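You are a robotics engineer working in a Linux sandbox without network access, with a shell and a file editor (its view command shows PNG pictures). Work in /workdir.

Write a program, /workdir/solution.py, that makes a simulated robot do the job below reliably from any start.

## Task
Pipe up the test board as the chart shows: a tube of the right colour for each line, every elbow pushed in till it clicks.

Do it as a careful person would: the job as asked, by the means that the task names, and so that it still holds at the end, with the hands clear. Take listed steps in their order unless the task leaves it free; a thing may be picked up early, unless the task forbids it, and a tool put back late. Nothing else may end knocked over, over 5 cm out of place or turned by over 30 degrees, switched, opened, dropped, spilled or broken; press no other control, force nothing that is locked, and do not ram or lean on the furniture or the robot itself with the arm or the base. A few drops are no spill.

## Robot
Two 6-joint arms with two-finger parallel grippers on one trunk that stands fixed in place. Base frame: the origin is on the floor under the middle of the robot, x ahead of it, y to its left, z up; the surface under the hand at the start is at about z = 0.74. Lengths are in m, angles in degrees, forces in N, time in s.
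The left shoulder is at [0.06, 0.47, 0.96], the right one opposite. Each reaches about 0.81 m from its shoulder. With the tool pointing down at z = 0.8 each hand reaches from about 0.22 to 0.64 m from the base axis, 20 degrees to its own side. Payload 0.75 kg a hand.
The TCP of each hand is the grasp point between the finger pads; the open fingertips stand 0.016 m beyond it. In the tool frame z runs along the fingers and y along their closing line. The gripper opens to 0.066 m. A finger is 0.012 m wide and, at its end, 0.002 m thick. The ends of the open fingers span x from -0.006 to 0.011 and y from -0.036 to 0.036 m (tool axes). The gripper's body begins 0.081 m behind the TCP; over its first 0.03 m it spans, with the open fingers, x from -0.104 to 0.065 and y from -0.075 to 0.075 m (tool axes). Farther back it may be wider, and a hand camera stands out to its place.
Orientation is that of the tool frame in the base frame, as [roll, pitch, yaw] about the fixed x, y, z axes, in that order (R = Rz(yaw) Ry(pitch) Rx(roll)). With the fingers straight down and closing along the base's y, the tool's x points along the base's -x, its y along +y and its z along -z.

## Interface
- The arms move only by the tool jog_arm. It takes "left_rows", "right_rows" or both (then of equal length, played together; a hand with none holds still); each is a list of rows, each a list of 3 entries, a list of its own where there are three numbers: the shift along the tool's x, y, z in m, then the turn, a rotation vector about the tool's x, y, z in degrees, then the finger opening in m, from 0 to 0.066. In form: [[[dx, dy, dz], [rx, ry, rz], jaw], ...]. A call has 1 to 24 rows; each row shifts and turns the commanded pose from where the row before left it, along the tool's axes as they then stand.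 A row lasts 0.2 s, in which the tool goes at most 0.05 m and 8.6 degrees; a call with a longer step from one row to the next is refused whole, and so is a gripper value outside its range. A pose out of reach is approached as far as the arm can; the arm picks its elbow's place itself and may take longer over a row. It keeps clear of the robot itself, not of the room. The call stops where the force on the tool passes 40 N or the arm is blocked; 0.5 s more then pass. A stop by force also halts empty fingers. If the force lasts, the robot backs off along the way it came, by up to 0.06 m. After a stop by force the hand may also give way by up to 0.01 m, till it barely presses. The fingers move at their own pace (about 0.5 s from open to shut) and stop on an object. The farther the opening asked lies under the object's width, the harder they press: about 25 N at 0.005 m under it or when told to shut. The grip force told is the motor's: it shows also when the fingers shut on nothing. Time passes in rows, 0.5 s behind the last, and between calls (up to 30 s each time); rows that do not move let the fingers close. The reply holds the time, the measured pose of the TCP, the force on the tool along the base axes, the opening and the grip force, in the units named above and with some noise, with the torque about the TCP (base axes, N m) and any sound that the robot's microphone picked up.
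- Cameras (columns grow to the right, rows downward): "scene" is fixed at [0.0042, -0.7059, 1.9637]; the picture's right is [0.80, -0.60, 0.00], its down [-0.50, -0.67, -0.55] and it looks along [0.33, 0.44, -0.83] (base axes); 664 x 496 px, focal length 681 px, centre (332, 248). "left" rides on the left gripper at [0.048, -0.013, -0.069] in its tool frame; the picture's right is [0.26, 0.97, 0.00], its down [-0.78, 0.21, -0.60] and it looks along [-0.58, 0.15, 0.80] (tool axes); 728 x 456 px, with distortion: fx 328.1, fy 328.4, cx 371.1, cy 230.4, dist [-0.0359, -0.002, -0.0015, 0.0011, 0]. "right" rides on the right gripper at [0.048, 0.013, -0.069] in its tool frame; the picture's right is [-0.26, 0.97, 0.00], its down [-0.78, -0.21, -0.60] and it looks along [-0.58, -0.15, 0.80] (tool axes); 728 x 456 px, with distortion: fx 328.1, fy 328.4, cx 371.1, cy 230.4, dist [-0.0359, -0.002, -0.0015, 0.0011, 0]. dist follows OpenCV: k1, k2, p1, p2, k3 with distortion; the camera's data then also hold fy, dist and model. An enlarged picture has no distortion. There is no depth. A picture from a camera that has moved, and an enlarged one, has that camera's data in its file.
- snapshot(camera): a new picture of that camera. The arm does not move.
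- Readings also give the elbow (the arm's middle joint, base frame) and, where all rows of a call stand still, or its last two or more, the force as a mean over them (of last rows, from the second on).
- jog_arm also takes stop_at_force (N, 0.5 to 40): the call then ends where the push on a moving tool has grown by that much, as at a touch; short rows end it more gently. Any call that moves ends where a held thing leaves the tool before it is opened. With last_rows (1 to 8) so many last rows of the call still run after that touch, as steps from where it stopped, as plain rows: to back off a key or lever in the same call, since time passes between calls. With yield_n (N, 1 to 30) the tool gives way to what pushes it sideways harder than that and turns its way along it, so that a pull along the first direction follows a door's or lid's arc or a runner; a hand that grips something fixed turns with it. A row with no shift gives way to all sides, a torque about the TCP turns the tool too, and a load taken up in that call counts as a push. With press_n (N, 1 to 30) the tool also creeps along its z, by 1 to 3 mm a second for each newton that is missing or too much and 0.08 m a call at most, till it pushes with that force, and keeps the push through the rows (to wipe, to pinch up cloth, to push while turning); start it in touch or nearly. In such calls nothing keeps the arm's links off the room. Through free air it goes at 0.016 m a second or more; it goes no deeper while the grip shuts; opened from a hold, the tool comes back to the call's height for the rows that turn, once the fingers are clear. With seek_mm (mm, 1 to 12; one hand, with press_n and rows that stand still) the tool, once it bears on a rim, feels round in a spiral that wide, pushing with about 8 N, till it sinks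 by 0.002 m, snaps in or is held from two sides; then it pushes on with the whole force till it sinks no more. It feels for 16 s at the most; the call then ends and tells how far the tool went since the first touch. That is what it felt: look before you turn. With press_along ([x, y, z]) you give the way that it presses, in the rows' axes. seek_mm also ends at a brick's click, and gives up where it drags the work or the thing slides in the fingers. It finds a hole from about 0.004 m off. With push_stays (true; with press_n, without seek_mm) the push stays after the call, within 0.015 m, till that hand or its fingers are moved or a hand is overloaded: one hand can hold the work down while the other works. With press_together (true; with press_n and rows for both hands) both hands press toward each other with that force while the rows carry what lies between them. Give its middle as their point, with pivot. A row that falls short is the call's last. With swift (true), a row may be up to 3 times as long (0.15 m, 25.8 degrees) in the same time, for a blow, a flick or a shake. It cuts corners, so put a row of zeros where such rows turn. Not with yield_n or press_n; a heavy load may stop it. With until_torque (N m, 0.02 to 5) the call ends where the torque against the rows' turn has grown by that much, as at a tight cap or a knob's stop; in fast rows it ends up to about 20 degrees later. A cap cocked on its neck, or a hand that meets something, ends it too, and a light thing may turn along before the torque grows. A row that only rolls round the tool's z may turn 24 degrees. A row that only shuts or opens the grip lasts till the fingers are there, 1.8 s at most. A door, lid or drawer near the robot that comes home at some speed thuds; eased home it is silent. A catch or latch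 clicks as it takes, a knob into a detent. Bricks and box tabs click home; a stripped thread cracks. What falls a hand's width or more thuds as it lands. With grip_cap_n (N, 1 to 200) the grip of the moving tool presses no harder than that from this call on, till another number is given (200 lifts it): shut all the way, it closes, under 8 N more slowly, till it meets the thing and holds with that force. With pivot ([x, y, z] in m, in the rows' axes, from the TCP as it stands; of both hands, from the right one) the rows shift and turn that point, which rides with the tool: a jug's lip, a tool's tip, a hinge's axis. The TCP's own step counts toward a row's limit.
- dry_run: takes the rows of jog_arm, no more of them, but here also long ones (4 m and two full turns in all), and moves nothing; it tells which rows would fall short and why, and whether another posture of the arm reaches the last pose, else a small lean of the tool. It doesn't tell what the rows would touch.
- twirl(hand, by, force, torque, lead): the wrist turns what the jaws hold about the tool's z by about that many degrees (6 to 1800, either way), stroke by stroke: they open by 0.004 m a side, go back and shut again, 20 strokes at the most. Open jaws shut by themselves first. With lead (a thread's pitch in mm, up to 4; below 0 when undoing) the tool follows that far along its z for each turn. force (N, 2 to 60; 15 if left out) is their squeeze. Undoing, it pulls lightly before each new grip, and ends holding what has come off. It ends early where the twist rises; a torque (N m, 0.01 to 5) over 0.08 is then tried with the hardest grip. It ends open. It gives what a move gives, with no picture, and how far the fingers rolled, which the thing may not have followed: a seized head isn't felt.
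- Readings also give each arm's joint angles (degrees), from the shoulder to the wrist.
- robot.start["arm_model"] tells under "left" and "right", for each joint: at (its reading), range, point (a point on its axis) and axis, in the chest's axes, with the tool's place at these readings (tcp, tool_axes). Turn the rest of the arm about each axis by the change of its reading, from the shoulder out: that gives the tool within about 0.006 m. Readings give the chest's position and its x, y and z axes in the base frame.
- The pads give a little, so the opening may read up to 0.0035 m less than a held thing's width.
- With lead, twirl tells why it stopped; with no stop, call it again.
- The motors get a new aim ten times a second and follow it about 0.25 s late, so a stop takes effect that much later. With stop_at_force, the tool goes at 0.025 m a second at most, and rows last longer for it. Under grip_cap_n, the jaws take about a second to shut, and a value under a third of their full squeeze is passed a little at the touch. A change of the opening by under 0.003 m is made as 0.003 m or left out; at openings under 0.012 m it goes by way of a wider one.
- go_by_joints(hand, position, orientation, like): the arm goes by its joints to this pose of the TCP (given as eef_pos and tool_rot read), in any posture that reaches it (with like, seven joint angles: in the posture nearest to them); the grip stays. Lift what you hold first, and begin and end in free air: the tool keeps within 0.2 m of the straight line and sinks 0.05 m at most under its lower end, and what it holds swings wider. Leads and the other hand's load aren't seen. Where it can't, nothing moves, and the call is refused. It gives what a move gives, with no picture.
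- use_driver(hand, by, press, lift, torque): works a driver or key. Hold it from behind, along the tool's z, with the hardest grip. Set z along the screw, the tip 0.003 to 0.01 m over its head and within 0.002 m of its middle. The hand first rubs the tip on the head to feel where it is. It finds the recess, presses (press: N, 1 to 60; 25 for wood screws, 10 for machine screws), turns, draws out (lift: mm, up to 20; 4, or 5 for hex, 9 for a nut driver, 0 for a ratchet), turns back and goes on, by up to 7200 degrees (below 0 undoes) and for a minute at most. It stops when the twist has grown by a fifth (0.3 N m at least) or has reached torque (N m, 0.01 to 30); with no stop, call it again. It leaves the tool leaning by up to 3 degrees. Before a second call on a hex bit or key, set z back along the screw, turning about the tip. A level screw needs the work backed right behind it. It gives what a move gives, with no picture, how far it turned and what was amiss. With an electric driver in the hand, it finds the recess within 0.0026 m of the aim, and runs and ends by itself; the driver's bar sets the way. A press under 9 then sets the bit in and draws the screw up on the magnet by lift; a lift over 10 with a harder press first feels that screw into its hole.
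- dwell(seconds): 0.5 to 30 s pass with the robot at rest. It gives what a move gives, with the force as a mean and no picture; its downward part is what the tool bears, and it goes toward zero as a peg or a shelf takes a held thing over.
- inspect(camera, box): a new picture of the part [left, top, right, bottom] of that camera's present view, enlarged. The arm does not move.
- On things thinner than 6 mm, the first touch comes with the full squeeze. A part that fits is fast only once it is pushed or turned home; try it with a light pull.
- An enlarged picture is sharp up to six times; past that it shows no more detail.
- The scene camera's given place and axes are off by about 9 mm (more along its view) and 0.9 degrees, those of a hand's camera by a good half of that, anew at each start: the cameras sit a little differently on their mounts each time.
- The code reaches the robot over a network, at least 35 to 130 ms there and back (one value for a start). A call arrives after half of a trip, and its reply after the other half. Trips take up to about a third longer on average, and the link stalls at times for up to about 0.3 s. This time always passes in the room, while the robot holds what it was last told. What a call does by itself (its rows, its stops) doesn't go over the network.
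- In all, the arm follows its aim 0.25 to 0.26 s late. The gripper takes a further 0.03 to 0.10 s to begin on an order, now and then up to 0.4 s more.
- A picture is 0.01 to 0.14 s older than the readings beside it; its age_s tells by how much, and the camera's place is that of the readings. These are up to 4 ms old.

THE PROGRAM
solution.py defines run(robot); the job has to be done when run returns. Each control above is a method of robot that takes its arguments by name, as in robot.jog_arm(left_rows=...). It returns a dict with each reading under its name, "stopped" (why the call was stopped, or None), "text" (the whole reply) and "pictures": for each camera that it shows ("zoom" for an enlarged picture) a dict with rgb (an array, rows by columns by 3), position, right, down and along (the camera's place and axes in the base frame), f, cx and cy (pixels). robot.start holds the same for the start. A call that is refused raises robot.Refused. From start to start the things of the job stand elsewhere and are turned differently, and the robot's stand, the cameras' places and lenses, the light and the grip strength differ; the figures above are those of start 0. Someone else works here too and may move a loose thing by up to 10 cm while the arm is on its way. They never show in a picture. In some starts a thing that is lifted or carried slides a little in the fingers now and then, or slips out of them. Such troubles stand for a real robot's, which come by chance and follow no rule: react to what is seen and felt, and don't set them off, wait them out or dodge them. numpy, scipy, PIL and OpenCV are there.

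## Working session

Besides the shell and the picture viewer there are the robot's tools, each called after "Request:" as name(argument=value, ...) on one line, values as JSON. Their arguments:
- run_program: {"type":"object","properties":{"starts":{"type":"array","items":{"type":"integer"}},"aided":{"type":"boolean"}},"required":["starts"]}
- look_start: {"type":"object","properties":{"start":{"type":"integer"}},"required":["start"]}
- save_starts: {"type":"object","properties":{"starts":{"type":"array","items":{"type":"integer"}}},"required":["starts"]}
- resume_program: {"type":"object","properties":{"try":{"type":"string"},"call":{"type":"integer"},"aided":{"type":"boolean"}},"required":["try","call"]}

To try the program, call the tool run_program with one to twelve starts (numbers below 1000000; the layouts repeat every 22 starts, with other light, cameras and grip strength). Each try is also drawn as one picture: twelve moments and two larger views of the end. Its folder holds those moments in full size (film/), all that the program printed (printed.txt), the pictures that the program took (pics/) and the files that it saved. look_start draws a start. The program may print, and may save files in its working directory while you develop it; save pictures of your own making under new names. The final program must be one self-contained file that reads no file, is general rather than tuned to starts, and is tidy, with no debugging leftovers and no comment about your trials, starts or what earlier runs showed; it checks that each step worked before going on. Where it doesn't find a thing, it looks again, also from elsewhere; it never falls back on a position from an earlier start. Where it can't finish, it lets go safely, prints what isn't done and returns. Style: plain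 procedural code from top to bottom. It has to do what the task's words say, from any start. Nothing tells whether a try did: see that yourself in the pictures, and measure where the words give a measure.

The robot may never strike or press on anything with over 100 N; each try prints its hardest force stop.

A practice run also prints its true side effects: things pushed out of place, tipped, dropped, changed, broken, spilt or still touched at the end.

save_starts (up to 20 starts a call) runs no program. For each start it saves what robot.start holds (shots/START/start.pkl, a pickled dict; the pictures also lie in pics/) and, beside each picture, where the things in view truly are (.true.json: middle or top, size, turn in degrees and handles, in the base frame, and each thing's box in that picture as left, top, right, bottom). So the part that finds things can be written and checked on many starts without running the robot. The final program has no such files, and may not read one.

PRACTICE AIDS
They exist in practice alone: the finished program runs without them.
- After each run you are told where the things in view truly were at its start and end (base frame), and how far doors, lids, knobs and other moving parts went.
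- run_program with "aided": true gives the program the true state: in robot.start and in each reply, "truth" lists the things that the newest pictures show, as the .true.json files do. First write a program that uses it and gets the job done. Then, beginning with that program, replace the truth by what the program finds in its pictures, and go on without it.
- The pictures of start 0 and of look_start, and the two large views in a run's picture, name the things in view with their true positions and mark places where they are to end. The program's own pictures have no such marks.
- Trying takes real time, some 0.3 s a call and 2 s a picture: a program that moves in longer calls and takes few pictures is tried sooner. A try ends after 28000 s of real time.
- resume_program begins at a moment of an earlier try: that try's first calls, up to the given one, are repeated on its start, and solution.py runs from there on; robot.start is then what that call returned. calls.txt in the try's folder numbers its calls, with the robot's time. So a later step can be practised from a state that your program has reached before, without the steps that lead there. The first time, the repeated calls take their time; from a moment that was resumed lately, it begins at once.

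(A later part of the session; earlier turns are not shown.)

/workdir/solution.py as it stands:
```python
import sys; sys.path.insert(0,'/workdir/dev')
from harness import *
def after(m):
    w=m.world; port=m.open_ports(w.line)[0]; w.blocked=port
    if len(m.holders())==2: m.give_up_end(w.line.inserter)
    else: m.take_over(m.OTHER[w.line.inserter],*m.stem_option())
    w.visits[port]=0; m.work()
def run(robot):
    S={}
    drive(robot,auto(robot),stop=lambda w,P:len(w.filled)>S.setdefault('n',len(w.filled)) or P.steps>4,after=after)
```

```bash
cd /workdir; cat src/e_elbow.py; cat src/g_take.py
```

```text
# ---------------------------------------------------------------- seeing elbows

# A pixel's tint is its greenness and its yellowness. For each colour, the straight borders in that
# plane: weights of the two and an offset, scaled to give about 1 on the pure colour.
COLOURS = {"red": [(-4.6, 0, -0.15)], "yellow": [(5.2, 2.3, -0.62), (-7, 7, -0.3)],
           "green": [(3.4, 0, -0.33), (5, -5, 0.5)], "blue": [(0, -2.6, 0)]}
# An elbow's frame has z along the stem and x along the arm. Its parts: axis, from, to, radius.
PLASTIC = [(2, -0.0057, 0.0166, 0.0065), (2, -0.007, 0.017, 0.0053), (0, 0, 0.0165, 0.0055)]
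STEEL = [(2, 0.017, 0.0292, 0.003), (2, 0.029, 0.030, 0.0024), (0, 0.0165, 0.019, 0.0048)]
COLOURED = [(2, -0.0063, 0.0165, 0.0062), (0, 0, 0.0163, 0.0053), (0, 0.019, 0.026, 0.002)]
STEM_TIP = np.array([0, 0, 0.030])
BULK = np.array([0.0032, 0, 0.004])  # the middle of its plastic
SEATED = 0.0134  # how far the stem goes into a port


def seat_of(port):
    """Where the origin of an elbow is that sits in a port."""
    return mouth(port) + (STEM_TIP[2] - SEATED) * UP


def softened(view):
    return cv2.GaussianBlur(view.rgb.astype(np.float32), (0, 0), 0.7)


def colour_strength(view, colour):
    red, green, blue = cv2.split(softened(view))
    bright = np.maximum(np.maximum(np.maximum(red, green), blue) + 20, 50 if colour == "green" else 80)
    greenness, yellowness = (green - 0.59 * red - 0.41 * blue) / bright, (0.5 * (red + green) - blue) / bright
    return np.min([a * greenness + b * yellowness + c for a, b, c in COLOURS[colour]], axis=0)


def stands_out(strength, least):
    """Where a colour is strong, up to the middle of its blurred edges."""
    low, high = cv2.erode(strength, np.ones((7, 7))), cv2.dilate(strength, np.ones((7, 7)))
    return (low > 0.7 * least) & (high > least) | (strength > np.clip((low + high) / 2, least, 0.7))


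def has_colour(view, colour):
    """Where a picture has a colour, with the gleams and shades between such parts."""
    strength, size = colour_strength(view, colour), 2 * int(view.focal[0] / 90) + 1
    mask = stands_out(strength, 0.46)
    return mask | (cv2.morphologyEx(np.uint8(mask), cv2.MORPH_CLOSE, np.ones((size, size))) > 0) & (strength > 0.2)


def depth_in(mask):
    """For each pixel, how far it lies inside a mask; negative outside."""
    mask = cv2.morphologyEx(mask.astype(np.uint8), cv2.MORPH_CLOSE, np.ones((3, 3)))
    return cv2.distanceTransform(mask, cv2.DIST_L2, 5) - cv2.distanceTransform(1 - mask, cv2.DIST_L2, 5)


def sample(image, pixels):
    spots = np.float32(pixels).reshape(-1, 2)
    rows = len(spots) // 1000 + 1
    spots = np.resize(spots, (rows, 1000, 2))
    values = cv2.remap(image, spots, None, cv2.INTER_LINEAR, borderMode=cv2.BORDER_REPLICATE)
    return values.reshape(rows * 1000, -1)[:pixels.size // 2].reshape(pixels.shape[:-1] + image.shape[2:])


def pixel_size(view, points):
    return place(inverse(view.pose), points)[..., 2] / view.focal[0]


def ray_gaps(view, elbows, directions, parts):
    """By how much each ray of a view misses the parts of the elbow(s); negative if it hits."""
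    source = np.float32(place(inverse(elbows), view.pose[:3, 3]))[..., None]
    ray = np.float32(np.swapaxes(elbows[..., :3, :3], -1, -2)) @ np.float32(directions.T)
    gaps = []
    for axis, low, high, radius in parts:
        (o, p, q), (a, b, c) = ([v[..., (axis + k) % 3, :] for k in range(3)] for v in (source, ray))
        across = np.sqrt(b * b + c * c) + 1e-6
        side = np.abs(p * c - q * b) / across
        end = (np.abs(o - a * (p * b + q * c) / across ** 2 - (low + high) / 2) - (high - low) / 2) * across
        squash = np.abs(a) + 0.02
        cap = np.maximum(end, 0) / squash
        rim = np.sqrt(cap * cap + side * side) + 1e-9
        gaps.append(np.maximum((rim - radius) * rim / np.sqrt((cap / squash) ** 2 + side * side + 1e-18),
                               np.minimum(end - squash * radius, 0) - np.maximum(rim - radius, 0)))
    return np.min(gaps, axis=0)


def match_elbow(views, colour, guesses, expected=None, stiffness=(8, 1e5)):
    """Of many guesses at an elbow's pose, the one that grows into the best match with the pictures."""
    middle = place(guesses, BULK).mean(axis=0)
    radius = max(0.024, 0.015 + length(place(guesses, BULK) - middle).max())
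    disc = lattice(0, (radius, radius), 0.0018).reshape(-1, 2)
    disc = disc[length(disc) < radius]
    patches = []
    for view in views:
        scale = pixel_size(view, middle)
        pixels = project(view, middle) + disc / scale
        pixels = pixels[in_picture(view, pixels)]
        source, directions = view.pose[:3, 3], rays(view, pixels)
        gaps = -scale * sample(depth_in(has_colour(view, colour)), pixels)
        weight = np.where(sample(softened(view), pixels).max(axis=-1) > 64, 1, 0.3 * (expected is None))
        weight[is_hidden(source, source + length(middle - source) * directions, view.fingers)] = 0
        patches.append((view, directions, gaps, np.where(gaps < 0, 1, weight)))

    for blur, keep in zip([0.003] * 4 + [0.002] * 2 + [0.0012] * 3, (96, 48, 24, 16, 12, 8, 6, 4, 1)):
        origin = guesses if expected is None else expected

        def errors(x):
            poses = origin[..., None, :, :] @ nudge(x)
            return np.concatenate([
                weight * (np.tanh(ray_gaps(view, poses, directions, COLOURED) / blur) - np.tanh(gaps / blur))
                for view, directions, gaps, weight in patches], axis=-1)
        x, cost = improve(nudge_between(origin, guesses), errors, 1.0, np.repeat(stiffness, 3))
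        guesses = (origin @ nudge(x))[np.argsort(cost)[:keep]]
    return guesses[0]


def skin(parts):
    """Points all over the parts' round faces."""
    angle = np.arange(0, 360, 10) * DEG
    return np.concatenate([np.roll(np.column_stack([np.full(36, at), radius * np.cos(angle), radius * np.sin(angle)]), axis, axis=1)
                           for axis, low, high, radius in parts for at in np.linspace(low, high, int((high - low) / 0.001) + 1)])


def find_edges(view, elbow, colour, reach):
    """Rays through the picture's edges near the outline of an elbow, and how many there could have been."""
    points = np.vstack([skin(PLASTIC), skin(STEEL)])
    pixels = project(view, place(elbow, points))
    gap, right, down = (ray_gaps(view, elbow, rays(view, pixels + step), PLASTIC + STEEL) for step in ((0, 0), (1, 0), (0, 1)))
    outer = (gap > -0.00004) & in_picture(view, pixels, 2)
    rim = place(elbow, points[outer])
    outer[outer] = ~is_hidden(view.pose[:3, 3], rim, view.fingers) & (room_distance(rim) > 0.003)
    plastic = (np.arange(len(points)) < len(skin(PLASTIC)))[outer]
    normals = unit(np.column_stack([right - gap, down - gap])[outer]) / pixel_size(view, elbow[:3, 3])
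    offsets = np.linspace(-reach, reach, 25)

    def profile(image, shift):
        return sample(image, pixels[outer][:, None] + (offsets + shift)[:, None] * normals[:, None])

    image, mask = cv2.GaussianBlur(view.rgb.astype(np.float32), (0, 0), 0.8), np.float32(has_colour(view, colour))
    contrast = length(profile(image, 0.0002) - profile(image, -0.0002))
    inside = np.maximum(profile(mask, -0.001), profile(mask, -0.002))
    contrast *= np.where(plastic[:, None], inside * (1 - profile(mask, 0.0005)), 1 - inside)
    best = (contrast * np.exp(-0.5 * (offsets / reach) ** 2)).argmax(axis=1)
    found = (contrast.max(axis=1) > 12) & (best > 0) & (best < 24)
    return rays(view, (pixels[outer] + offsets[best, None] * normals)[found]), len(found)


def sharpen_elbow(views, colour, elbow, expected=None):
    """An elbow's pose fitted to the edges in the pictures, and the share of its outline that fits.

    Each view may show it a little shifted, so that errors in the cameras' places do not turn it."""
    origin = elbow if expected is None else expected
    x = np.append(nudge_between(origin, elbow), np.zeros(3 * len(views)))
    stiffness = np.repeat([1e-5, 0.05] + [3] * len(views), 3)

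    def as_seen(x):
        return [shifted(origin @ nudge(x), shift) for shift in np.split(x[..., 6:], len(views), axis=-1)]

    def errors(x):
        return np.concatenate([ray_gaps(view, poses, directions, PLASTIC + STEEL)
                               for view, poses, (directions, _) in zip(views, as_seen(x), edges)], axis=-1)

    for reach in (0.003, 0.002, 0.0015, 0.001, 0.0007):
        edges = [find_edges(view, pose, colour, reach) for view, pose in zip(views, as_seen(x))]
        for _ in range(3):
            x = improve(x, errors, reach / 4, stiffness)[0]
    return origin @ nudge(x), np.sum(np.abs(errors(x)) < 0.0004) / max(sum(count for _, count in edges), 50)


def any_way_round(middle):
    """Guesses at the pose of an elbow of which only the place is known."""
    rot = Rotation.random(200, random_state=0).as_matrix()
    return frame(rot, middle - rot @ BULK)


# ---------------------------------------------------------------- taking an elbow in the air

WIDTH = {"body": 0.013, "stem": 0.006, "tube": 0.004}
GRIPPED = {"body": np.zeros(3), "stem": np.array([0, 0, 0.028])}  # where the fingers close, in an elbow's frame
CORE = np.array([(0, 0, z) for z in (-4, 5, 13, 19, 24, 29)] + [(9, 0, 0), (16, 0, 0)]) / 1000
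HANGING = 0.2  # how far under one outlet the tube's other elbow hangs
LEAD = np.outer([0.02, 0.03, 0.042, 0.056], [1, 0, 0]), np.array([0.006, 0.009, 0.013, 0.018])  # where its tube may run
AROUND = np.vstack([np.zeros(3), np.eye(3), -np.eye(3)])


def pause(seconds):
    take_readings(world.robot.dwell(seconds=seconds))


def body_grasps(leans):
    """Tool poses, in an elbow's frame, that hold its body and leave the stem on the camera's side."""
    rot = turn(1, leans) @ turn(2, np.where(leans > 0, np.pi, 0))
    return frame(rot, -0.007 * rot[..., 2])


def stem_option():
    """The grip on an elbow's stem: its name, tool poses in the elbow's frame, and how much less good each one is."""
    slants, bearings, rolls = (v.ravel() * DEG for v in np.meshgrid([20, 40, 60, 75], np.arange(0, 360, 30), [180, 0]))
    rot = turn(2, bearings) @ turn(1, np.pi + slants) @ turn(2, rolls)
    return ("stem", frame(rot, GRIPPED["stem"] - (0.013 - 0.003 * np.sin(slants))[:, None] * rot[..., 2]),
            np.abs(slants - 40 * DEG) + (slants > 70 * DEG) + 0.6 * (rolls == 0) + 3 * np.maximum(0, -rot[:, 0, 2]))


def backed_off(pose, distance):
    return shifted(pose, -np.asarray(distance)[..., None] * pose[..., :3, 2])


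def hand_at(hand, poses, jaw):
    balls = hand_balls(hand, jaw)
    return place(poses, balls[:, :3]), balls[:, 3]


def clash_costs(taker, poses, jaw):
    """How close the hand, at these poses and on its way in, comes to the other hand as it is now."""
    other = hand_at(OTHER[taker], tool(OTHER[taker]), opening(OTHER[taker]))
    near, far = (ball_gaps(hand_at(taker, backed_off(poses, back), jaw), other) for back in (0, 0.05))
    bodies = ball_gaps(*[[part[..., FINGER_BALLS:, :], radii[FINGER_BALLS:]] for part, radii in (hand_at(taker, poses, jaw), other)])
    return np.where((near > 0.0025) & (np.minimum(far, bodies) > 0.012), 150 * np.maximum(0, 0.008 - near), np.inf)


def view_postures(hand, points, distance, eyes_before=(), dip=15, fixed={}):
    """Postures from which a camera sees points, about `dip` degrees below it and from a new side."""
    draw, grip, middle = world.dice.uniform, world.grip[hand], points.mean(axis=0)
    poses = aim_camera(hand, middle, distance * draw(0.85, 1.15, 5000), draw(10, 105, 5000) * DEG,
                       outward(hand, middle) + draw(-100, 100, 5000) * DEG, draw(-np.pi, np.pi, 5000),
                       draw(0.25, 0.45, (5000, 1)), draw(-0.65, 0.65, (5000, 1)) if grip else 0)
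    poses = poses[np.isfinite(posture_cost(hand, poses)[1])]
    eyes = (poses @ world.mount[hand])[:, :3, 3]
    own = hand_balls(hand, opening(hand))[:FINGER_BALLS]
    if grip:
        own = np.vstack([own, np.column_stack([place(grip.elbow, CORE), np.full(len(CORE), 0.007)]),
                         np.column_stack([place(grip.elbow, LEAD[0]), LEAD[1]])])
    q, shown = fixed.get(OTHER[hand], joints(OTHER[hand])), world.grip[OTHER[hand]]
    hidden = (is_hidden(eyes, points, (place(poses, own[:, :3]), own[:, 3] + 0.002))
              | is_hidden(eyes, points, arm_balls(OTHER[hand], q)))
    if shown and shown.kind != "tube":
        hidden |= is_hidden(eyes, points, (place(forward(OTHER[hand], q) @ shown.elbow, LEAD[0]), LEAD[1]))
    costs = 3 * (np.arcsin(unit(eyes - middle)[:, 2]) - dip * DEG) ** 2 + 4 * hidden.mean(axis=1)
    for eye_before in eyes_before:
        costs += 3 * np.maximum(0, np.abs(unit(middle - eyes) @ unit(middle - eye_before)) - 0.65)
    return best_postures({hand: poses}, costs + restlessness(len(costs)), 0.025, fixed)


def look_at(hand, points, distance, eyes_before=(), dip=15):
    go_to_first(view_postures(hand, points, distance, eyes_before, dip), "look at the elbow")


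def restlessness(count):
    """Chance costs that grow with each mishap, so that a step is not tried the same way again."""
    return world.dice.uniform(0, 0.05 + min(world.mishaps, 3), count)


def eye(hand):
    return camera_at(hand, joints(hand))[:3, 3]


def thickness(views, colour, points):
    """For each view, how deep the points lie within what has that colour."""
    depths = []
    for view in views:
        pixels = project(view, points)
        depth = sample(depth_in(has_colour(view, colour)), pixels) * pixel_size(view, points)
        depths.append(np.where(in_picture(view, pixels), depth, -0.01))
    return np.array(depths)


def elbow_votes(view, points):
    """For each point: 1 if the view shows something as thick as an elbow there, -1 if not, 0 if it cannot tell."""
    pixels, scale = project(view, points), pixel_size(view, points)
    inside = depth_in(has_colour(view, world.colour))
    size = 2 * int(0.01 / max(np.median(scale), 0.0002)) + 1
    depth, widest = (sample(image, pixels) * scale for image in (inside, cv2.dilate(inside, np.ones((size, size)))))
    votes = np.clip((depth - 0.003) / 0.002, -1, 1)
    dark = sample(softened(view).max(axis=-1), pixels) < 55
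    return np.where((votes < 0) & dark, -0.3, votes) * (in_picture(view, pixels) & (scale > 0) & ((widest < 0.011) | (votes < 0)))


def search_space(middle, reach):
    """Points within reach of `middle` at which a free elbow of the tube in work can be."""
    points = lattice(middle, (reach,) * 3, 0.004).reshape(-1, 3)
    points = points[length(points - middle) < reach]
    possible = room_distance(points) > 0.004
    for port in world.filled:
        if length(seat_of(port) - middle) > 0:
            possible &= length(points - seat_of(port) + BULK[2] * UP) > 0.017
    for hand in holders():
        possible &= length(points - outlet(hand, joints(hand))) < TUBE_LENGTH - 0.015
        if world.grip[hand].kind != "tube":
            possible &= length(points - place(held_elbow(hand), BULK)) > 0.024
    return points[possible]


def wait_till_still(hand, colour, point):
    """Wait till a hanging elbow has stopped swinging."""
    for _ in range(6):
        views = []
        for _ in range(3):
            views.append(close_up(hand, point, 0.06) or snapshot(hand))
            time.sleep(0.15)
        scale = pixel_size(views[0], point)
        depths = [depth_in(has_colour(view, colour)) * scale for view in views]
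        thick = (depths[0] > 0.002) & (depths[0] < 0.007)
        swing = max(np.percentile(np.abs(depth - depths[0])[thick], 85) for depth in depths[1:]) if thick.any() else 0
        note("swing", swing)
        if swing < 0.001:
            return
        pause(np.clip(swing * 2000, 3, 15))


def find_elbow(hand, middle, reach, dip=15):
    """The pose of the elbow that is within `reach` of `middle`, and points of the tube near it."""
    points, colour = search_space(middle, reach), world.colour
    if not len(points):
        raise Setback("there is no room for the elbow where it should be")
    score, views, details, spot = -0.5 * (length(points - middle) / reach) ** 2, [], [], middle
    set_jaw(hand, JAW_OPEN)
    for count in range(9):
        sure = count > 1 and score.max() > 1.1
        look_at(hand, spot + (0.02 if sure else min(reach, 0.05)) * AROUND, 0.18 if sure or reach < 0.03 else 0.28,
                [view.pose[:3, 3] for view in views[-2:]], dip)
        if not views:
            wait_till_still(hand, colour, middle)
        views.append(snapshot(hand))
        details.append(views[-1])
        score += elbow_votes(views[-1], points)
        spot = points[(score > score.max() - 0.5) & (length(points - points[score.argmax()]) < 0.018)].mean(axis=0)
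        note("spot", spot - middle, score.max())
        if score.max() < 1.1:
            continue
        details[-1] = close_up(hand, spot, 0.04) or views[-1]
        shown = [view for view in details if thickness([view], colour, spot[None]).min() > 0.001][-3:]
        if len(shown) == 3:
            elbow, share = sharpen_elbow(shown, colour, match_elbow(shown, colour, any_way_round(spot)))
            note("hanging", 0, share, elbow[:3, 3], "stem", elbow[:3, 2], "arm", elbow[:3, 0], views=shown, elbow=elbow)
            if share > 0.76 - 0.04 * min(count, 6):
                around = lattice(spot + [0, 0, 0.02], (0.06, 0.06, 0.07), 0.0025).reshape(-1, 3)
                around = around[length(around - place(elbow, BULK)) > 0.022]
                return elbow, around[thickness(views[-3:], colour, around).min(axis=0) > 0]
            score[length(points - spot) < 0.025] -= 1.5 * (share < 0.3)
    note("LOST", views=views, elbow=frame(origin=middle))
    raise Setback("the elbow was not found")


def arrange(taker, shown, elbows, show_costs, grasps, grasp_costs, jaw, upward=3):
    """Choose among poses of the holding hand, each with the elbow's pose, and among grasps for the other; or None."""
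    holder = OTHER[taker]
    held, held_cost = posture_cost(holder, shown)
    held_cost = show_costs + np.where(show_costs < 0, 0, held_cost + 0.15 * length(held - joints(holder)))
    usable = np.nonzero(np.isfinite(held_cost))[0]
    usable = usable[(load_slack({holder: held[usable]}, [holder]) > -lenience()) | (show_costs[usable] < 0)]
    poses = elbows[usable, None] @ grasps
    (at, at_cost), (before, before_cost) = posture_cost(taker, poses), posture_cost(taker, backed_off(poses, 0.05))
    cost = grasp_costs + restlessness(len(grasps)) + at_cost + before_cost + upward * np.maximum(0, poses[..., 2, 2]) + held_cost[usable, None]
    order = np.argsort(cost, axis=None)[:min(np.isfinite(cost).sum(), 3000)]
    for first in range(0, len(order), 100):
        m, g = np.unravel_index(order[first:first + 100], cost.shape)
        near, far = ({holder: held[usable[m]], taker: q[m, g]} for q in (at, before))
        bodies = [(middles[:, FINGER_BALLS:], radii[FINGER_BALLS:]) for middles, radii in (arm_balls(hand, near[hand]) for hand in HANDS)]
        free = ((gaps_at(near, {taker: jaw}) > 0.0025) & (gaps_at(far, {taker: jaw}) > 0.012) & (ball_gaps(*bodies) > 0.012)
                & (np.minimum(*[room_gaps(balls) for balls in bodies]) > 0.04) & (load_slack(far, [taker]) > -lenience()))
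        if free.any():
            n = free.argmax()
            note("arranged", usable[m[n]], g[n], cost[m[n], g[n]], "taker z", poses[m[n], g[n], :3, 2], "holder z", shown[usable[m[n]], :3, 2])
            return usable[m[n]], grasps[g[n]]


def meeting_points(count, low=False):
    """Places over the board where both hands can work on an elbow; low ones for a hanging end."""
    if world.anchor is not None:
        return world.anchor + world.dice.uniform([-0.13, -0.13, 0.07], [0.06, 0.13, 0.18], (count, 3))
    return world.dice.uniform([0.34, -0.09, 1.07], [0.47, 0.09, 1.17], (count, 3)) - 0.18 * low * UP


def tube_costs(hand, grasps, jaw, seen, source):
    """How much the tube is in each grasp's way, given points on it and where it comes from, in the elbow's frame."""
    seen, chord = seen[::len(seen) // 150 + 1], np.linspace(0, source, 16)
    chord = chord[length(chord) > 0.07]
    tube = np.vstack([seen, chord, source]), np.concatenate([np.zeros(len(seen)), np.full(len(chord), 0.02), [0]])
    gaps = np.min([ball_gaps(hand_at(hand, backed_off(grasps, back), jaw), tube) for back in (0, 0.015, 0.03, 0.05)], axis=0)
    return 300 * np.maximum(0, 0.007 - gaps)


def refit(views, expected):
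    """The pose of an elbow that is about as expected, and the share of its outline that fits."""
    views = [view for view in views if view]
    if not views:
        return expected, 0
    fit = sharpen_elbow(views, world.colour, expected, expected)
    if fit[1] < 0.8:
        guesses = expected @ nudge(world.dice.normal(0, [0.15] * 3 + [0.003] * 3, (30, 6)))
        match = match_elbow(views, world.colour, guesses, expected, (60, 3e5))
        fit = max(fit, sharpen_elbow(views, world.colour, match, expected), key=lambda fit: fit[1])
    note("refit", fit[1], "shift", (inverse(expected) @ fit[0])[:3, 3] * 1000, "turn", rotvec(expected[:3, :3].T @ fit[0][:3, :3]) / DEG, views=views, elbow=fit[0])
    return fit


def squared_up(kind, elbow):
    """An elbow's pose in the tool's frame once the closing fingers have turned and centred it."""
    closing = np.eye(3)[1]
    across = elbow[:3, 1] * np.sign(elbow[1, 1]) if kind == "body" else unit(closing - elbow[1, 2] * elbow[:3, 2])
    rot = Rotation.from_rotvec(unit(np.cross(across, closing)) * angle_between(across, closing)).as_matrix() @ elbow[:3, :3]
    return frame(rot, place(elbow, GRIPPED[kind]) * [1, 0, 1] - rot @ GRIPPED[kind])


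def held_elbow(hand):
    return tool(hand) @ world.grip[hand].elbow


def hold(hand, kind, elbow):
    world.grip[hand] = Record(kind=kind, elbow=elbow, outlet=place(elbow, OUTLET), way=elbow[:3, 0], spent=0)


def holders():
    return [hand for hand in HANDS if world.grip[hand]]


def let_go(hand):
    """Open a hand and draw it back along its fingers."""
    if world.grip[hand]:
        world.grip[hand], world.hanging = None, -HANGING * UP
    set_jaw(hand, min(opening(hand) + 0.014, JAW_OPEN))
    draw_back(hand, -0.05 * tool(hand)[:3, 2])


def check_grips():
    for hand in holders():
        if opening(hand) < WIDTH[world.grip[hand].kind] - 0.0032:
            if holders() == [hand]:
                world.strayed.add(world.colour)
            let_go(hand)
            raise Setback(f"the tube slipped out of the {hand} hand")


def views_of_held(holder):
    return [close_up(hand, place(held_elbow(holder), [0, 0, 0.012]), 0.03) for hand in HANDS]


def see_held(holder, views):
    """Measure anew how the elbow sits in a hand; it may have swung round between the fingers."""
    check_grips()
    grip = world.grip[holder]
    expected = squared_up(grip.kind, grip.elbow)
    elbow, share = refit(views, tool(holder) @ expected)
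    if share < 0.72 and any(views):
        pivot, shown = place(expected, GRIPPED[grip.kind]), [view for view in views if view]
        swings, spins = (v.ravel() * DEG for v in np.meshgrid(np.arange(-90, 91, 15), np.arange(0, 360, 45 if grip.kind == "stem" else 360)))
        guesses = tool(holder) @ frame(turn(1, swings), pivot) @ shifted(expected, -pivot) @ frame(turn(2, spins))
        swung, swung_share = sharpen_elbow(shown, world.colour, match_elbow(shown, world.colour, guesses))
        note("swung", swung_share, misfit(swung, elbow)[1] / DEG, views=shown, elbow=swung)
        if swung_share > max(share + 0.12, 0.6):
            elbow, share = swung, swung_share
    if share < (0.5 - 0.05 * world.mishaps if grip.kind == "stem" else 0.3):
        raise Setback("the elbow is not in the fingers as it should be")
    hold(holder, grip.kind, inverse(tool(holder)) @ elbow)


def close_on(taker, elbow, grasp, kind):
    """Go in from where the hand waits, look once more, and close on the elbow."""
    waiting, spot = tool(taker), place(elbow, GRIPPED[kind])
    glide(taker, backed_off(elbow @ grasp, 0.013), stride=0.015)
    seen, share = refit([close_up(taker, place(elbow, [0, 0, 0.012]), 0.035)], elbow)
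    shift, sight = place(seen, GRIPPED[kind]) - spot, unit(spot - eye(taker))
    note("last", share, "along", shift @ sight * 1000, "across", length(np.cross(shift, sight)) * 1000, kind)
    shift -= 0.6 * sight * (shift @ sight)
    if share < 0.4 or length(shift) > 0.008:
        glide(taker, waiting, stride=0.015)
        raise Setback("the elbow is not where it was")
    elbow = shifted(elbow, shift)
    glide(taker, elbow @ grasp, stride=0.008)
    settle(taker, elbow @ grasp, 0.0013, 3)
    note("settled", misfit(tool(taker), elbow @ grasp)[0])
    expected = squared_up(kind, inverse(tool(taker)) @ elbow)
    set_jaw(taker, 0)
    note("opening", opening(taker))
    if not -0.0028 < opening(taker) - WIDTH[kind] < 0.0012:
        let_go(taker)
        raise Setback("the fingers missed the elbow")
    hold(taker, kind, expected)


def take_standing(hand, elbow, tube):
    """Take an elbow that stands in a hole by its body, given points on its tube."""
    grasps, jaw = body_grasps(np.array([-50, -40, -30, -20, -10, 10, 20, 30, 40, 50]) * DEG), WIDTH["body"] + 0.014
    grasps = np.concatenate([grasps, grasps @ frame(turn(2, np.pi))])
    poses = elbow @ grasps
    q, costs = posture_cost(hand, poses)
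    costs += (posture_cost(hand, backed_off(poses, 0.05))[1] + 300 * np.maximum(0, 0.008 - room_gaps(arm_balls(hand, q, jaw)))
              + (np.arange(20) >= 10) + 2 * np.abs(grasps[:, 0, 2] - 0.4) + restlessness(20))
    if len(tube):
        costs += 300 * np.maximum(0, 0.003 - ball_gaps(hand_at(hand, poses, jaw), (tube, np.zeros(len(tube)))))
    set_jaw(hand, jaw)
    choice = go_to_first(best_postures({hand: backed_off(poses, 0.05)}, costs), "the standing elbow")
    close_on(hand, elbow, grasps[choice], "body")


def free_end(holder, hangs):
    """The middle and the reach of the space in which a free end of the held tube must be."""
    grip = world.grip[holder]
    if hangs:
        return outlet(holder, joints(holder)) + world.hanging, 0.17
    return place(tool(holder), 0.35 * grip.stub + 0.65 * grip.outlet) - 0.012 * UP, grip.spent + 0.025


def take_free_end(taker, options, hangs):
    """Take the elbow that hangs from the other hand, or else the one that sticks out of it.

    Each option is a kind of grip with its grasps and their costs; the first that can be done is used."""
    holder = OTHER[taker]
    limp = hangs or world.grip[holder].spent > 0.065
    for _ in range(4):
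        check_grips()
        elbow, tube = find_elbow(taker, *free_end(holder, hangs))
        now, source = tool(holder), outlet(holder, joints(holder))
        swivel, lean = turn(2, world.dice.uniform(-np.pi, np.pi, 4000)), world.dice.normal(0, [0.4, 0.4, 0], (4000, 3))
        spots = meeting_points(4000, hangs) - (limp and not hangs) * 0.05 * UP
        lean *= 0.4 if limp and not hangs else 1
        swivel[0], lean[0], spots[0] = np.eye(3), 0, elbow[:3, 3]
        turned = swivel @ Rotation.from_rotvec(lean).as_matrix()
        carried = swivel if limp else turned
        shown = frame(turned @ now[:3, :3], spots - carried @ (elbow[:3, 3] - now[:3, 3]))
        elbows = frame(carried @ elbow[:3, :3], spots)
        if hangs:
            world.hanging = elbow[:3, 3] - source
        for kind, grasps, costs in options:
            jaw = WIDTH[kind] + 0.022
            costs = (costs + tube_costs(taker, grasps, jaw, place(inverse(elbow), tube), place(inverse(elbow), source))
                     + clash_costs(taker, elbow @ grasps, jaw))
            plan = arrange(taker, shown, elbows, np.append(-1.5, length(lean[1:])), grasps, costs, jaw, 0.5 if hangs else 3)
            if plan:
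                break
        else:
            raise Setback("no way to take the elbow was found")
        choice, grasp = plan
        if choice == 0:
            set_jaw(taker, jaw)
            travel(taker, backed_off(elbow @ grasp, 0.05))
            return close_on(taker, elbow, grasp, kind)
        make_room(taker)
        travel(holder, shown[choice], stride=0.02)
        if hangs:
            world.hanging = elbows[choice, :3, 3] - outlet(holder, joints(holder))
    raise Setback("the elbow does not hang as needed")


def take_over(taker, kind, grasps, costs):
    """Take the elbow out of the other hand."""
    holder, jaw = OTHER[taker], WIDTH[kind] + 0.018
    set_jaw(taker, jaw)
    look_at(taker, place(held_elbow(holder), CORE), 0.17, [eye(holder)])
    see_held(holder, views_of_held(holder))
    elbows = frame(Rotation.random(6000, random_state=world.dice).as_matrix(), meeting_points(6000))
    shown = elbows @ inverse(world.grip[holder].elbow)
    toward = -UP if world.anchor is None else unit(world.anchor - elbows[:, :3, 3])
    costs = costs + clash_costs(taker, held_elbow(holder) @ grasps, jaw)
    plan = arrange(taker, shown, elbows, 1 - np.sum(elbows[:, :3, 0] * toward, axis=1), grasps, costs, jaw)
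    if not plan:
        raise Setback("no way to pass the elbow on was found")
    choice, grasp = plan
    waiting = backed_off(elbows[choice] @ grasp, 0.05)
    if not go({holder: solve_joints(holder, shown[choice])[0], taker: solve_joints(taker, waiting)[0]}, stride=0.03):
        make_room(taker)
        travel(holder, shown[choice], stride=0.03)
        travel(taker, waiting)
    see_held(holder, views_of_held(holder))
    close_on(taker, held_elbow(holder), grasp, kind)
    let_go(holder)
```

```bash
cd /workdir; ls runs | tail -15; grep -n "SETBACK\|== step" runs/046_start47/log.txt | head -30; sed -n 1,60p runs/046_start47/log.txt | cut -c1-220
```

```text
043_start47
044_start47
045_start105
045_start106
045_start116
045_start117
045_start118
045_start119
045_start50
045_start57
045_start58
045_start59
045_start60
045_start63
046_start47
8:[944 1620s] == step {'left': None, 'right': 'stem'} anchor 9
12:[958 1644s] SETBACK stopped in row 2 (left hand): the force on the tool passed its limit at 40 N (the readings are from after the stop); the commanded pose is now the measured one
13:[958 1644s] == step {'left': None, 'right': 'stem'} anchor 9
21:[971 1660s] == step {'left': 'body', 'right': None} anchor 9
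34:[993 1694s] == step {'left': None, 'right': None}  10
[935 1605s] refit 0.9188 shift [ 0.2074  0.1612 -0.3608] turn [ 0.0659 -0.5605  0.1918]
[935 1605s] arranged 448 42 0.3581 taker z [ 0.8708  0.2783 -0.4053] holder z [-0.5091 -0.6424 -0.5728]
[938 1611s] refit 0.8832 shift [-1.0011 -0.0232 -1.5633] turn [0.2597 0.0069 0.1496]
[940 1614s] refit 0.9189 shift [ 0.0962 -0.9489 -0.6959] turn [-0.5888 -0.7535  1.3913]
[940 1614s] last 0.9189 along 0.4305 across 0.9074 stem
[941 1615s] settled 0.0013
[942 1616s] opening 0.0047
[944 1620s] == step {'left': None, 'right': 'stem'} anchor 9
[951 1634s] pinched 1 0.0034 [0.8483 0.527  0.0519] [-1.4987 -1.8902 -0.7299] 7.4
[953 1639s] towed [0.866 0.5   0.   ] 0.4792 [-41.67   -35.864  -13.4871] 0.0037
[956 1643s]    reply: {'stopped': 'stopped in row 2 (left hand): the force on the tool passed its limit at 40 N (the readings are from after the stop); the commanded pose is now the measured one', 'stopped in row 2 (left
[958 1644s] SETBACK stopped in row 2 (left hand): the force on the tool passed its limit at 40 N (the readings are from after the stop); the commanded pose is now the measured one
[958 1644s] == step {'left': None, 'right': 'stem'} anchor 9
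[962 1648s] refit 0.9266 shift [ 0.6757 -0.4537 -0.0318] turn [-0.8082 -0.3783 -1.7014]
[962 1648s] arranged 4926 0 1.2304 taker z [-0.397  -0.8744 -0.2791] holder z [ 0.6685  0.3512 -0.6556]
[965 1652s] refit 0.9257 shift [-0.2365  0.1435  0.9841] turn [0.0089 1.1927 0.2219]
[967 1654s] refit 0.9722 shift [ 0.496  -0.2469  0.9947] turn [-0.109   0.3153 -0.098 ]
[967 1654s] last 0.9722 along 0.9633 across 0.6069 body
[968 1656s] settled 0.0004
[969 1657s] opening 0.0115
[971 1660s] == step {'left': 'body', 'right': None} anchor 9
[974 1664s] refit 0.8632 shift [-1.0406  0.0737 -0.1335] turn [-0.4211 -0.3827  4.1403]
[976 1667s] ring left [[-0.3127 -0.6394  0.    ]]
[977 1667s] ring right [[0.3361 0.1528 0.    ]]
[977 1667s] refit 0.6107 shift [ 0.3623 -0.3279  0.5146] turn [-0.2505 -0.7075 -1.5938]
[977 1667s] swung 0.6 1.1403
[983 1678s] brushed [1.5232 0.6351 5.6161]
[986 1681s] above [0. 0. 0.] [-0.4708 -0.3081  1.9684]
[987 1683s] press [-0.4708 -0.3081  0.    ] [-0. -0. -3.] tip [-0.1597  0.2003 -1.423 ] [3.8, -3.2, 5.8]
[988 1684s] press [ 0.     0.    -1.423] [ 0.  -0.  -4.5] tip [-0.1589 -0.0193 -3.1046] [-11.6, 6.1, 5.8]
[989 1686s] press [-0.1589 -0.0193 -3.1046] [-0. -0. -8.] tip [ 0.0664  0.2644 -6.8176] [-6.1, 3.7, 9.3]
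[990 1688s]    reply: {'heard': 'snap'}
[990 1688s] press [ 0.0664  0.2644 -6.8176] [ -0.  -0. -12.] tip [ -0.2799   0.3511 -12.3892] [8.6, -5.1, 12.7]
[993 1694s] == step {'left': None, 'right': None}  10
[993 1694s] Traceback (most recent call last):
  File "/workdir/dev/harness.py", line 50, in drive
    if cp: m.take_readings(robot.start); (after or (lambda m:m.work()))(m)
                                         ~~~~~~~~~~~~~~~~~~~~~~~~~~~~~~^^^
  File "solution.py", line 7, in after
    w.visits[port]=0; m.work()
                      ~~~~~~^^
  File "/workdir/src/z_main.py", line 251, in work
    checkpoint()
    ~~~~~~~~~~^^
  File "/workdir/src/y_note.py", line 34, in checkpoint
    raise SystemError("dev stop")
SystemError: dev stop
```

```bash
cd /workdir; cat dev/rec.py dev/harness.py dev/full.sh dev/multi.sh; ls runs/045_start119 | grep -i LOST | head
```

```text
"""rec.py RUN_start hand from to : commanded and measured tool for each jog"""
import sys; from harness import *
m=load(); d='/workdir/runs/'+sys.argv[1]; restore(m,d+'/end.pkl'); w=m.world; h=sys.argv[2]; f=open(d+'/rec.pkl','rb')
while True:
    try: r=pickle.load(f)
    except EOFError: break
    if int(sys.argv[3])<=r['n']<=int(sys.argv[4]):
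        R=r['r']; rows=r['kw'].get(h+'_rows'); C=m.forward(h,r['cmd'][h])

        m.take_readings(R); T=m.read_pose(R,h); q,_=m.solve_joints(h,C)
        print(r['n'],len(rows or []),'true',m.tool(h)[:3,3],'cmd-read mm',((C[:3,3]-T[:3,3])*1000).round(1),'lead',((q-w.read[h])/m.DEG).round(1),'q',(w.read[h]/m.DEG).round(0),'F',R[h+'_ft_force'],'op',R[h+'_opening'],'STOP' if R['stopped'] else '')
"""Dev helpers: load the parts into one module, log calls, keep checkpoints."""
import glob, pickle, sys, time, types, traceback, os, copy
import numpy as np
np.set_printoptions(precision=4,suppress=True,linewidth=200)
def source(): return ''.join(open(f).read() for f in sorted(glob.glob('/workdir/src/*.py')))
def load(text=None):
    m=types.ModuleType('sol'); sys.modules['sol']=m
    if text is None:
        for f in sorted(glob.glob('/workdir/src/*.py')): exec(compile(open(f).read(),f,'exec'),m.__dict__)
    else: exec(compile(text,'program.py','exec'),m.__dict__)
    return m
class Proxy:
    def __init__(s,robot,base=0):
        s.robot=robot; s.start=robot.start; s.Refused=robot.Refused; s.n=base; s.f=open('log.txt','w',buffering=1); s.last=None; s.t=0; s.trace=(); s.stop=lambda:False; s.rec=open('rec.pkl','wb'); s.steps=0
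    def say(s,*a): print(f'[{s.n} {s.t:.0f}s]',*a,file=s.f)
    def __getattr__(s,name):
        def call(**kw):
            r=getattr(s.robot,name)(**kw); s.n+=1; s.last=r; s.t=r.get('t',s.t)
            extra={k:v for k,v in r.items() if k not in('text','pictures','truth','t','taken') and v is not None and not k.startswith(('left_','right_','chest')) and 'allow a turn' not in k and 'times; it has' not in k and 'stops so far' not in k}
            if extra: s.say('   reply:',extra)
            if name=='jog_arm':
                m=sys.modules['sol']; pickle.dump(dict(n=s.n,kw=kw,r={k:v for k,v in r.items() if k not in('pictures','truth','text')},cmd=dict(m.world.command)),s.rec); s.rec.flush()
            if s.trace and name not in('snapshot','inspect'):
                m=sys.modules['sol']
                for h in s.trace: s.say('  ',name,h,'pos',np.array(r[h+'_eef_pos']),'cmd',m.forward(h,m.world.command[h])[:3,3],'F',r[h+'_ft_force'],'M',r[h+'_moment'],'op',r[h+'_opening'],r[h+'_grasp_force'])
            return r
        return call
def save(m,name):
    w={k:v for k,v in m.world.__dict__.items() if k!='robot'}; w['calls']=m.world.robot.n
    pickle.dump(w,open(name,'wb'))
def restore(m,path,robot=None):
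    w=pickle.load(open(path,'rb')); m.world.__dict__.update(dict(dice=np.random.default_rng(0),grip={'left':None,'right':None},anchor=None)); m.world.__dict__.update(dict(heard=set(),strayed=set(),missed=[],entered=False,steps=0,line=None)); m.world.__dict__.update(w)
    W=m.world; W.__dict__.setdefault('blocked',None); W.__dict__.setdefault('clicked','snap' in W.heard); W.__dict__.setdefault('doubtful',set(W.filled) if 'pop' in W.heard else set()); W.__dict__.setdefault("visits",dict.fromkeys(m.PORTS,0)); W.strayed=W.strayed if isinstance(W.strayed,set) else set(); W.__dict__.setdefault("adrift",set()); W.__dict__.setdefault('still',False); W.__dict__.setdefault('stubborn',set())
    if isinstance(W.chart,tuple): W.chart,W.chart_box=W.chart[0],W.chart[1:]
    if hasattr(W,'tubes'):
        W.tubes.setdefault('board',[])
        for t in sum(W.tubes.values(),[]): t.__dict__.setdefault('seated',len(getattr(t,'ports',()))==2)
    for l in getattr(W,'lines',[]): l.__dict__.setdefault('put_down',0)
    for g in W.grip.values():
        if g and not hasattr(g,'spent'): g.spent,g.way=(0.042,m.unit(g.outlet-g.stub)) if g.kind=='tube' else (0,g.elbow[:3,0])
    if robot is not None: m.world.robot=Proxy(robot,w['calls']); return m.world.robot
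def drive(robot,cp=None,stop=None,after=None):
    """Run the parts from the start or from a checkpoint; the program text is kept in the try's folder."""
    open('program.py','w').write(source()); m=load(); t0=time.time()
    P=restore(m,cp,robot) if cp else Proxy(robot)
    if 100<=start_number()<200:
        K=['dropa',None,'dropa','drop',None,'downa','halfa']; k=2*start_number()%7; inject(m,K[k:]+K[:k])
    if stop: P.stop=lambda:stop(m.world,P)
    try:
        if cp: m.take_readings(robot.start); (after or (lambda m:m.work()))(m)
        else: m.run(P)
    except Exception as e:
        P.say(traceback.format_exc()); print('ended by',repr(e)[:200])
    report(m,robot); save(m,'end.pkl'); print("filled",len(m.world.filled),'mishaps',m.world.mishaps,'calls',P.n,'real',round(time.time()-t0))
def report(m,robot):
    """true height (mm above 0.777) of the elbow at each port, as far as the cameras show it"""
    seen={}
    for cam in('scene','left','right'):
        for t in robot.snapshot(camera=cam).get('truth') or []:
            if 'elbow' in t['name']:
                c=np.array(t['centre']); p=min(m.PORTS,key=lambda p:m.length(m.mouth(p)[:2]-c[:2]))
                if m.length(m.mouth(p)[:2]-c[:2])<0.012 and c[2]<0.8: seen[p]=(t['name'][0],round((c[2]-0.777)*1000,1))
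    print('seen',len(seen),' '.join(f'{p}:{c}{z:g}' for p,(c,z) in seen.items()))
def load_views(path):
    import cv2
    vs,elbow,colour=pickle.load(open(path,'rb'))
    return [types.SimpleNamespace(**dict(v,rgb=cv2.imdecode(v['rgb'],1))) for v in vs],elbow,colour
def auto(robot):
    """the newest checkpoint that goes with the moment resumed"""
    import re
    s=robot.start; best=None
    for d in sorted(glob.glob('/workdir/runs/*_start'+os.getcwd().split('_start')[-1].split('_')[0]))[::-1]:
        for f in glob.glob(d+'/cp*.pkl'):
            w=pickle.load(open(f,'rb'))
            gap=sum(np.abs(np.array(w['reply'][h+'_eef_pos'])-s[h+'_eef_pos']).sum() for h in('left','right'))+0.001*abs(w['reply']['t']-s['t'])
            if best is None or gap<best[0]-1e-9: best=gap,f
        if best and best[0]<0.003: break
    print('from',best); return best[1]
def start_number(): return int(os.getcwd().split('_start')[-1].split('_')[0].split('/')[0])
def inject(m,kinds):
    """dev only: one made-up fault for each tube, in turn"""
    w=m.world; step0,press0=m.next_step,m.press; S=dict(done=set())
    def kind():
        n=len(w.filled)//2
        return None if n in S['done'] else kinds[n%len(kinds)]
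    def mark(): w.robot.say('FAULT',kind()); S['done'].add(len(w.filled)//2)
    def slip(h): m.set_jaw(h,0.03); m.pause(1.0); m.set_jaw(h,0)
    def next_step():
        H=m.holders(); k=kind(); one=len(H)==1 and w.grip[H[0]].kind!='tube'
        if k=='drop' and one and w.anchor is None or k=='dropa' and one and w.anchor is not None and w.grip[H[0]].kind=='body': mark(); slip(H[0])
        if k=='down' and len(H)==2 or k=='downa' and one and w.anchor is not None: mark(); w.mishaps=6
        if k=='long' and len(H)==1 and not one: mark(); w.mishaps=2
        return step0()
    def press(hand,port,offset,force):
        press0(hand,port,offset,force)
        if force[2]==-12 and not w.clicked and (kind()=='half' or kind()=='halfa' and w.anchor is not None):
            mark(); m.set_jaw(hand,0.026); m.glide(hand,m.shifted(m.tool(hand),0.04*m.UP)); m.set_jaw(hand,0); m.check_grips()
    m.next_step,m.press=next_step,press
#!/bin/bash
cat > /workdir/solution.py <<EOT
import sys; sys.path.insert(0,'/workdir/dev')
from harness import *
def run(robot):
    drive(robot,stop=lambda w,P:${1:-False})
EOT
#!/bin/bash
# multi.sh: solution.py that goes on from the checkpoint whose state matches robot.start (see harness.auto)
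cat > /workdir/solution.py <<EOT
import sys; sys.path.insert(0,'/workdir/dev')
from harness import *
def run(robot):
    drive(robot,auto(robot),stop=lambda w,P:${1:-False})
EOT
n1157_LOST.jpg
n1198_LOST.jpg
n1235_LOST.jpg
n1277_LOST.jpg
n1317_LOST.jpg
n1354_LOST.jpg
n1392_LOST.jpg
n1429_LOST.jpg
n1467_LOST.jpg
n1508_LOST.jpg
```

```bash
cd /workdir; dev/py dev/rec.py 046_start47 left 944 958; dev/py dev/rec.py 046_start47 right 950 958; ls runs/046_start47 runs/046_start47/film runs/046_start47/pics | head -80; sed -n 940,962p runs/046_start47/calls.txt | cut -c1-200
```

```text
944 4 true [0.305  0.0988 0.9906] cmd-read mm [ 2.1 -0.7 17.2] lead [-0.1 -1.8 -0.7  0.1  0.1 -0.1] q [36. 18. 96. 55. 79. 16.] F [0.8, -2.0, -7.1] op 0.0254 
945 0 true [0.3053 0.0988 0.9919] cmd-read mm [ 1.8 -0.7 15.9] lead [-0.1 -1.8 -0.6  0.2 -0.  -0.1] q [36. 18. 96. 55. 79. 16.] F [0.4, -1.3, -6.5] op 0.0254 
946 2 true [0.3054 0.0988 0.9921] cmd-read mm [ 1.7 -0.7 15.6] lead [-0.1 -1.8 -0.5  0.2 -0.1 -0.1] q [36. 18. 96. 55. 79. 16.] F [2.8, -2.0, -5.9] op 0.0214 
947 13 true [0.4965 0.0812 0.8499] cmd-read mm [ 4.  -5.7  9.3] lead [ 0.2 -0.2 -1.2  0.  -0.2 -0.5] q [ 42.  41.  69.   1.  51. -18.] F [-12.0, 10.7, 2.2] op 0.0214 
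948 5 true [0.4965 0.0807 0.8083] cmd-read mm [ 0.3 -3.1  4.6] lead [ 0.1 -0.4 -0.   0.3 -0.3 -0.4] q [ 42.  45.  71.   1.  46. -18.] F [2.1, -1.4, 4.3] op 0.0214 
949 3 true [0.4959 0.08   0.8075] cmd-read mm [ 4.3 -4.8 22.9] lead [ 0.1 -2.2 -0.  -0.  -0.3  0.2] q [ 42.  45.  71.   2.  46. -18.] F [12.3, -11.4, -4.7] op 0.0214 
950 8 true [0.4974 0.0799 0.7914] cmd-read mm [ 0.9 -1.5  4.1] lead [ 0.  -0.3 -0.1  0.  -0.  -0. ] q [ 42.  47.  71.   2.  44. -19.] F [1.6, -1.3, 5.0] op 0.0214 
951 2 true [0.4952 0.0783 0.7891] cmd-read mm [3.1 0.1 6.4] lead [-0.2 -0.5 -0.2 -0.1  0.2  0.2] q [ 42.  47.  71.   2.  43. -19.] F [5.0, -4.1, 3.9] op 0.0034 
952 8 true [0.5002 0.0802 0.8068] cmd-read mm [19.7  3.8 33.5] lead [-1.4 -2.5 -1.3 -0.3  0.1 -0.2] q [ 41.  46.  69.   3.  48. -21.] F [-1.5, -2.1, -9.8] op 0.0034 
953 10 true [0.5098 0.075  0.8057] cmd-read mm [49.2 37.5 22.9] lead [-5.3 -1.2 -1.6 -1.1 -1.2 -1.1] q [ 40.  50.  61.   5.  54. -25.] F [-27.2, 9.2, 0.7] op 0.0037 
954 2 true [0.5199 0.0828 0.8066] cmd-read mm [39.1 29.7 21.9] lead [-4.2 -1.1 -1.6 -0.9 -0.5 -0.5] q [ 39.  50.  61.   5.  53. -25.] F [-16.2, 2.9, -0.5] op 0.0232 
955 5 true [0.5124 0.0873 0.8218] cmd-read mm [42.8 26.6 64. ] lead [-4.1 -5.2 -1.5 -1.2 -0.2 -0.1] q [ 39.  50.  59.   5.  60. -24.] F [10.9, -20.2, -23.5] op 0.0232 
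956 8 true [0.5105 0.0859 0.8204] cmd-read mm [-10.7 -11.3  57.6] lead [  4.9  -9.8   8.5 -12.3  -6.6  49.1] q [ 39.  50.  59.   5.  60. -23.] F [-6.4, 6.0, -1.0] op 0.0217 STOP
950 0 true [ 0.3756 -0.1486  0.8756] cmd-read mm [ 1.9  2.2 11.4] lead [-0.1 -1.4 -0.1  0.  -0.2 -0.1] q [ 61.  17. 115. -62.  40. -46.] F [3.1, 6.4, -0.2] op 0.0043 
951 0 true [ 0.3755 -0.1486  0.8759] cmd-read mm [ 2.   2.3 11.1] lead [-0.1 -1.3 -0.2  0.  -0.1 -0.1] q [ 61.  17. 115. -62.  40. -46.] F [3.0, 6.4, -0.7] op 0.0043 
952 0 true [ 0.3755 -0.1486  0.876 ] cmd-read mm [ 2.   2.3 11. ] lead [-0.1 -1.3 -0.2  0.  -0.1 -0.1] q [ 61.  17. 115. -62.  40. -46.] F [3.4, 5.6, -0.3] op 0.0043 
953 0 true [ 0.3753 -0.1487  0.8764] cmd-read mm [ 2.2  2.3 10.6] lead [-0.1 -1.2 -0.2 -0.  -0.1 -0.1] q [ 61.  17. 115. -62.  40. -46.] F [2.8, 5.6, 0.2] op 0.0043 
954 0 true [ 0.3753 -0.1486  0.8765] cmd-read mm [ 2.2  2.3 10.6] lead [-0.1 -1.2 -0.3  0.1 -0.1 -0.1] q [ 61.  17. 115. -62.  40. -46.] F [2.3, 4.6, 0.0] op 0.0043 
955 0 true [ 0.3753 -0.1487  0.8766] cmd-read mm [ 2.2  2.3 10.4] lead [-0.1 -1.2 -0.3  0.  -0.1 -0.1] q [ 61.  17. 115. -62.  40. -46.] F [2.7, 4.1, -0.6] op 0.0043 
956 0 true [ 0.3756 -0.1486  0.8769] cmd-read mm [ 1.9  2.2 10.1] lead [-0.1 -1.2 -0.3  0.2 -0.1 -0.5] q [ 61.  17. 115. -62.  40. -45.] F [-0.5, 0.5, 1.0] op 0.0043 STOP
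runs/046_start47:
calls.txt
cp0944.pkl
cp0958.pkl
cp0971.pkl
cp0993.pkl
end.pkl
film
film.png
log.txt
n0935_refit.jpg
n0938_refit.jpg
n0940_refit.jpg
n0962_refit.jpg
n0965_refit.jpg
n0967_refit.jpg
n0974_refit.jpg
n0977_refit.jpg
n0977_swung.jpg
pics
printed.txt
program.py
rec.pkl
solution.py
v0935_refit.pkl
v0938_refit.pkl
v0940_refit.pkl
v0962_refit.pkl
v0965_refit.pkl
v0967_refit.pkl
v0974_refit.pkl
v0977_refit.pkl
v0977_swung.pkl

runs/046_start47/film:
00_1593s.png
01_1593s.png
02_1677s.png
03_1677s.png
04_1677s.png
05_1677s.png
06_1694s.png
07_1694s.png
08_1694s.png
09_1694s.png
10_1694s.png
11_1694s.png

runs/046_start47/pics:
1000_zoom.json
1000_zoom.png
1002_zoom.json
1002_zoom.png
1003_zoom.json
1003_zoom.png
1005_zoom.json
1005_zoom.png
1026_zoom.json
1026_zoom.png
1027_zoom.json
1027_zoom.png
1029_zoom.json
1029_zoom.png
1030_zoom.json
1030_zoom.png
1032_zoom.json
1032_zoom.png
1038_zoom.json
1038_zoom.png
1039_zoom.json
1039_zoom.png
1041_zoom.json
1041_zoom.png
1042_zoom.json
1042_zoom.png
1060_scene.json
1060_scene.png
1061_left.json
1061_left.png
1062_right.json
940 1614.0 s inspect
941 1615.3 s jog_arm
942 1616.4 s jog_arm
943 1618.4 s jog_arm
944 1619.8 s jog_arm
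945 1622.4 s jog_arm
946 1623.3 s jog_arm
947 1626.7 s jog_arm
948 1628.3 s jog_arm
949 1629.4 s jog_arm
950 1631.6 s jog_arm
951 1634.3 s jog_arm
952 1636.4 s jog_arm
953 1639.1 s jog_arm
954 1640.3 s jog_arm
955 1641.8 s jog_arm
956 1643.0 s jog_arm
957 1643.8 s go_by_joints
958 1644.5 s go_by_joints
959 1645.5 s jog_arm
960 1647.9 s jog_arm
961 1648.5 s inspect
962 1648.5 s inspect
```

View /workdir/runs/045_start119/n1157_LOST.jpg

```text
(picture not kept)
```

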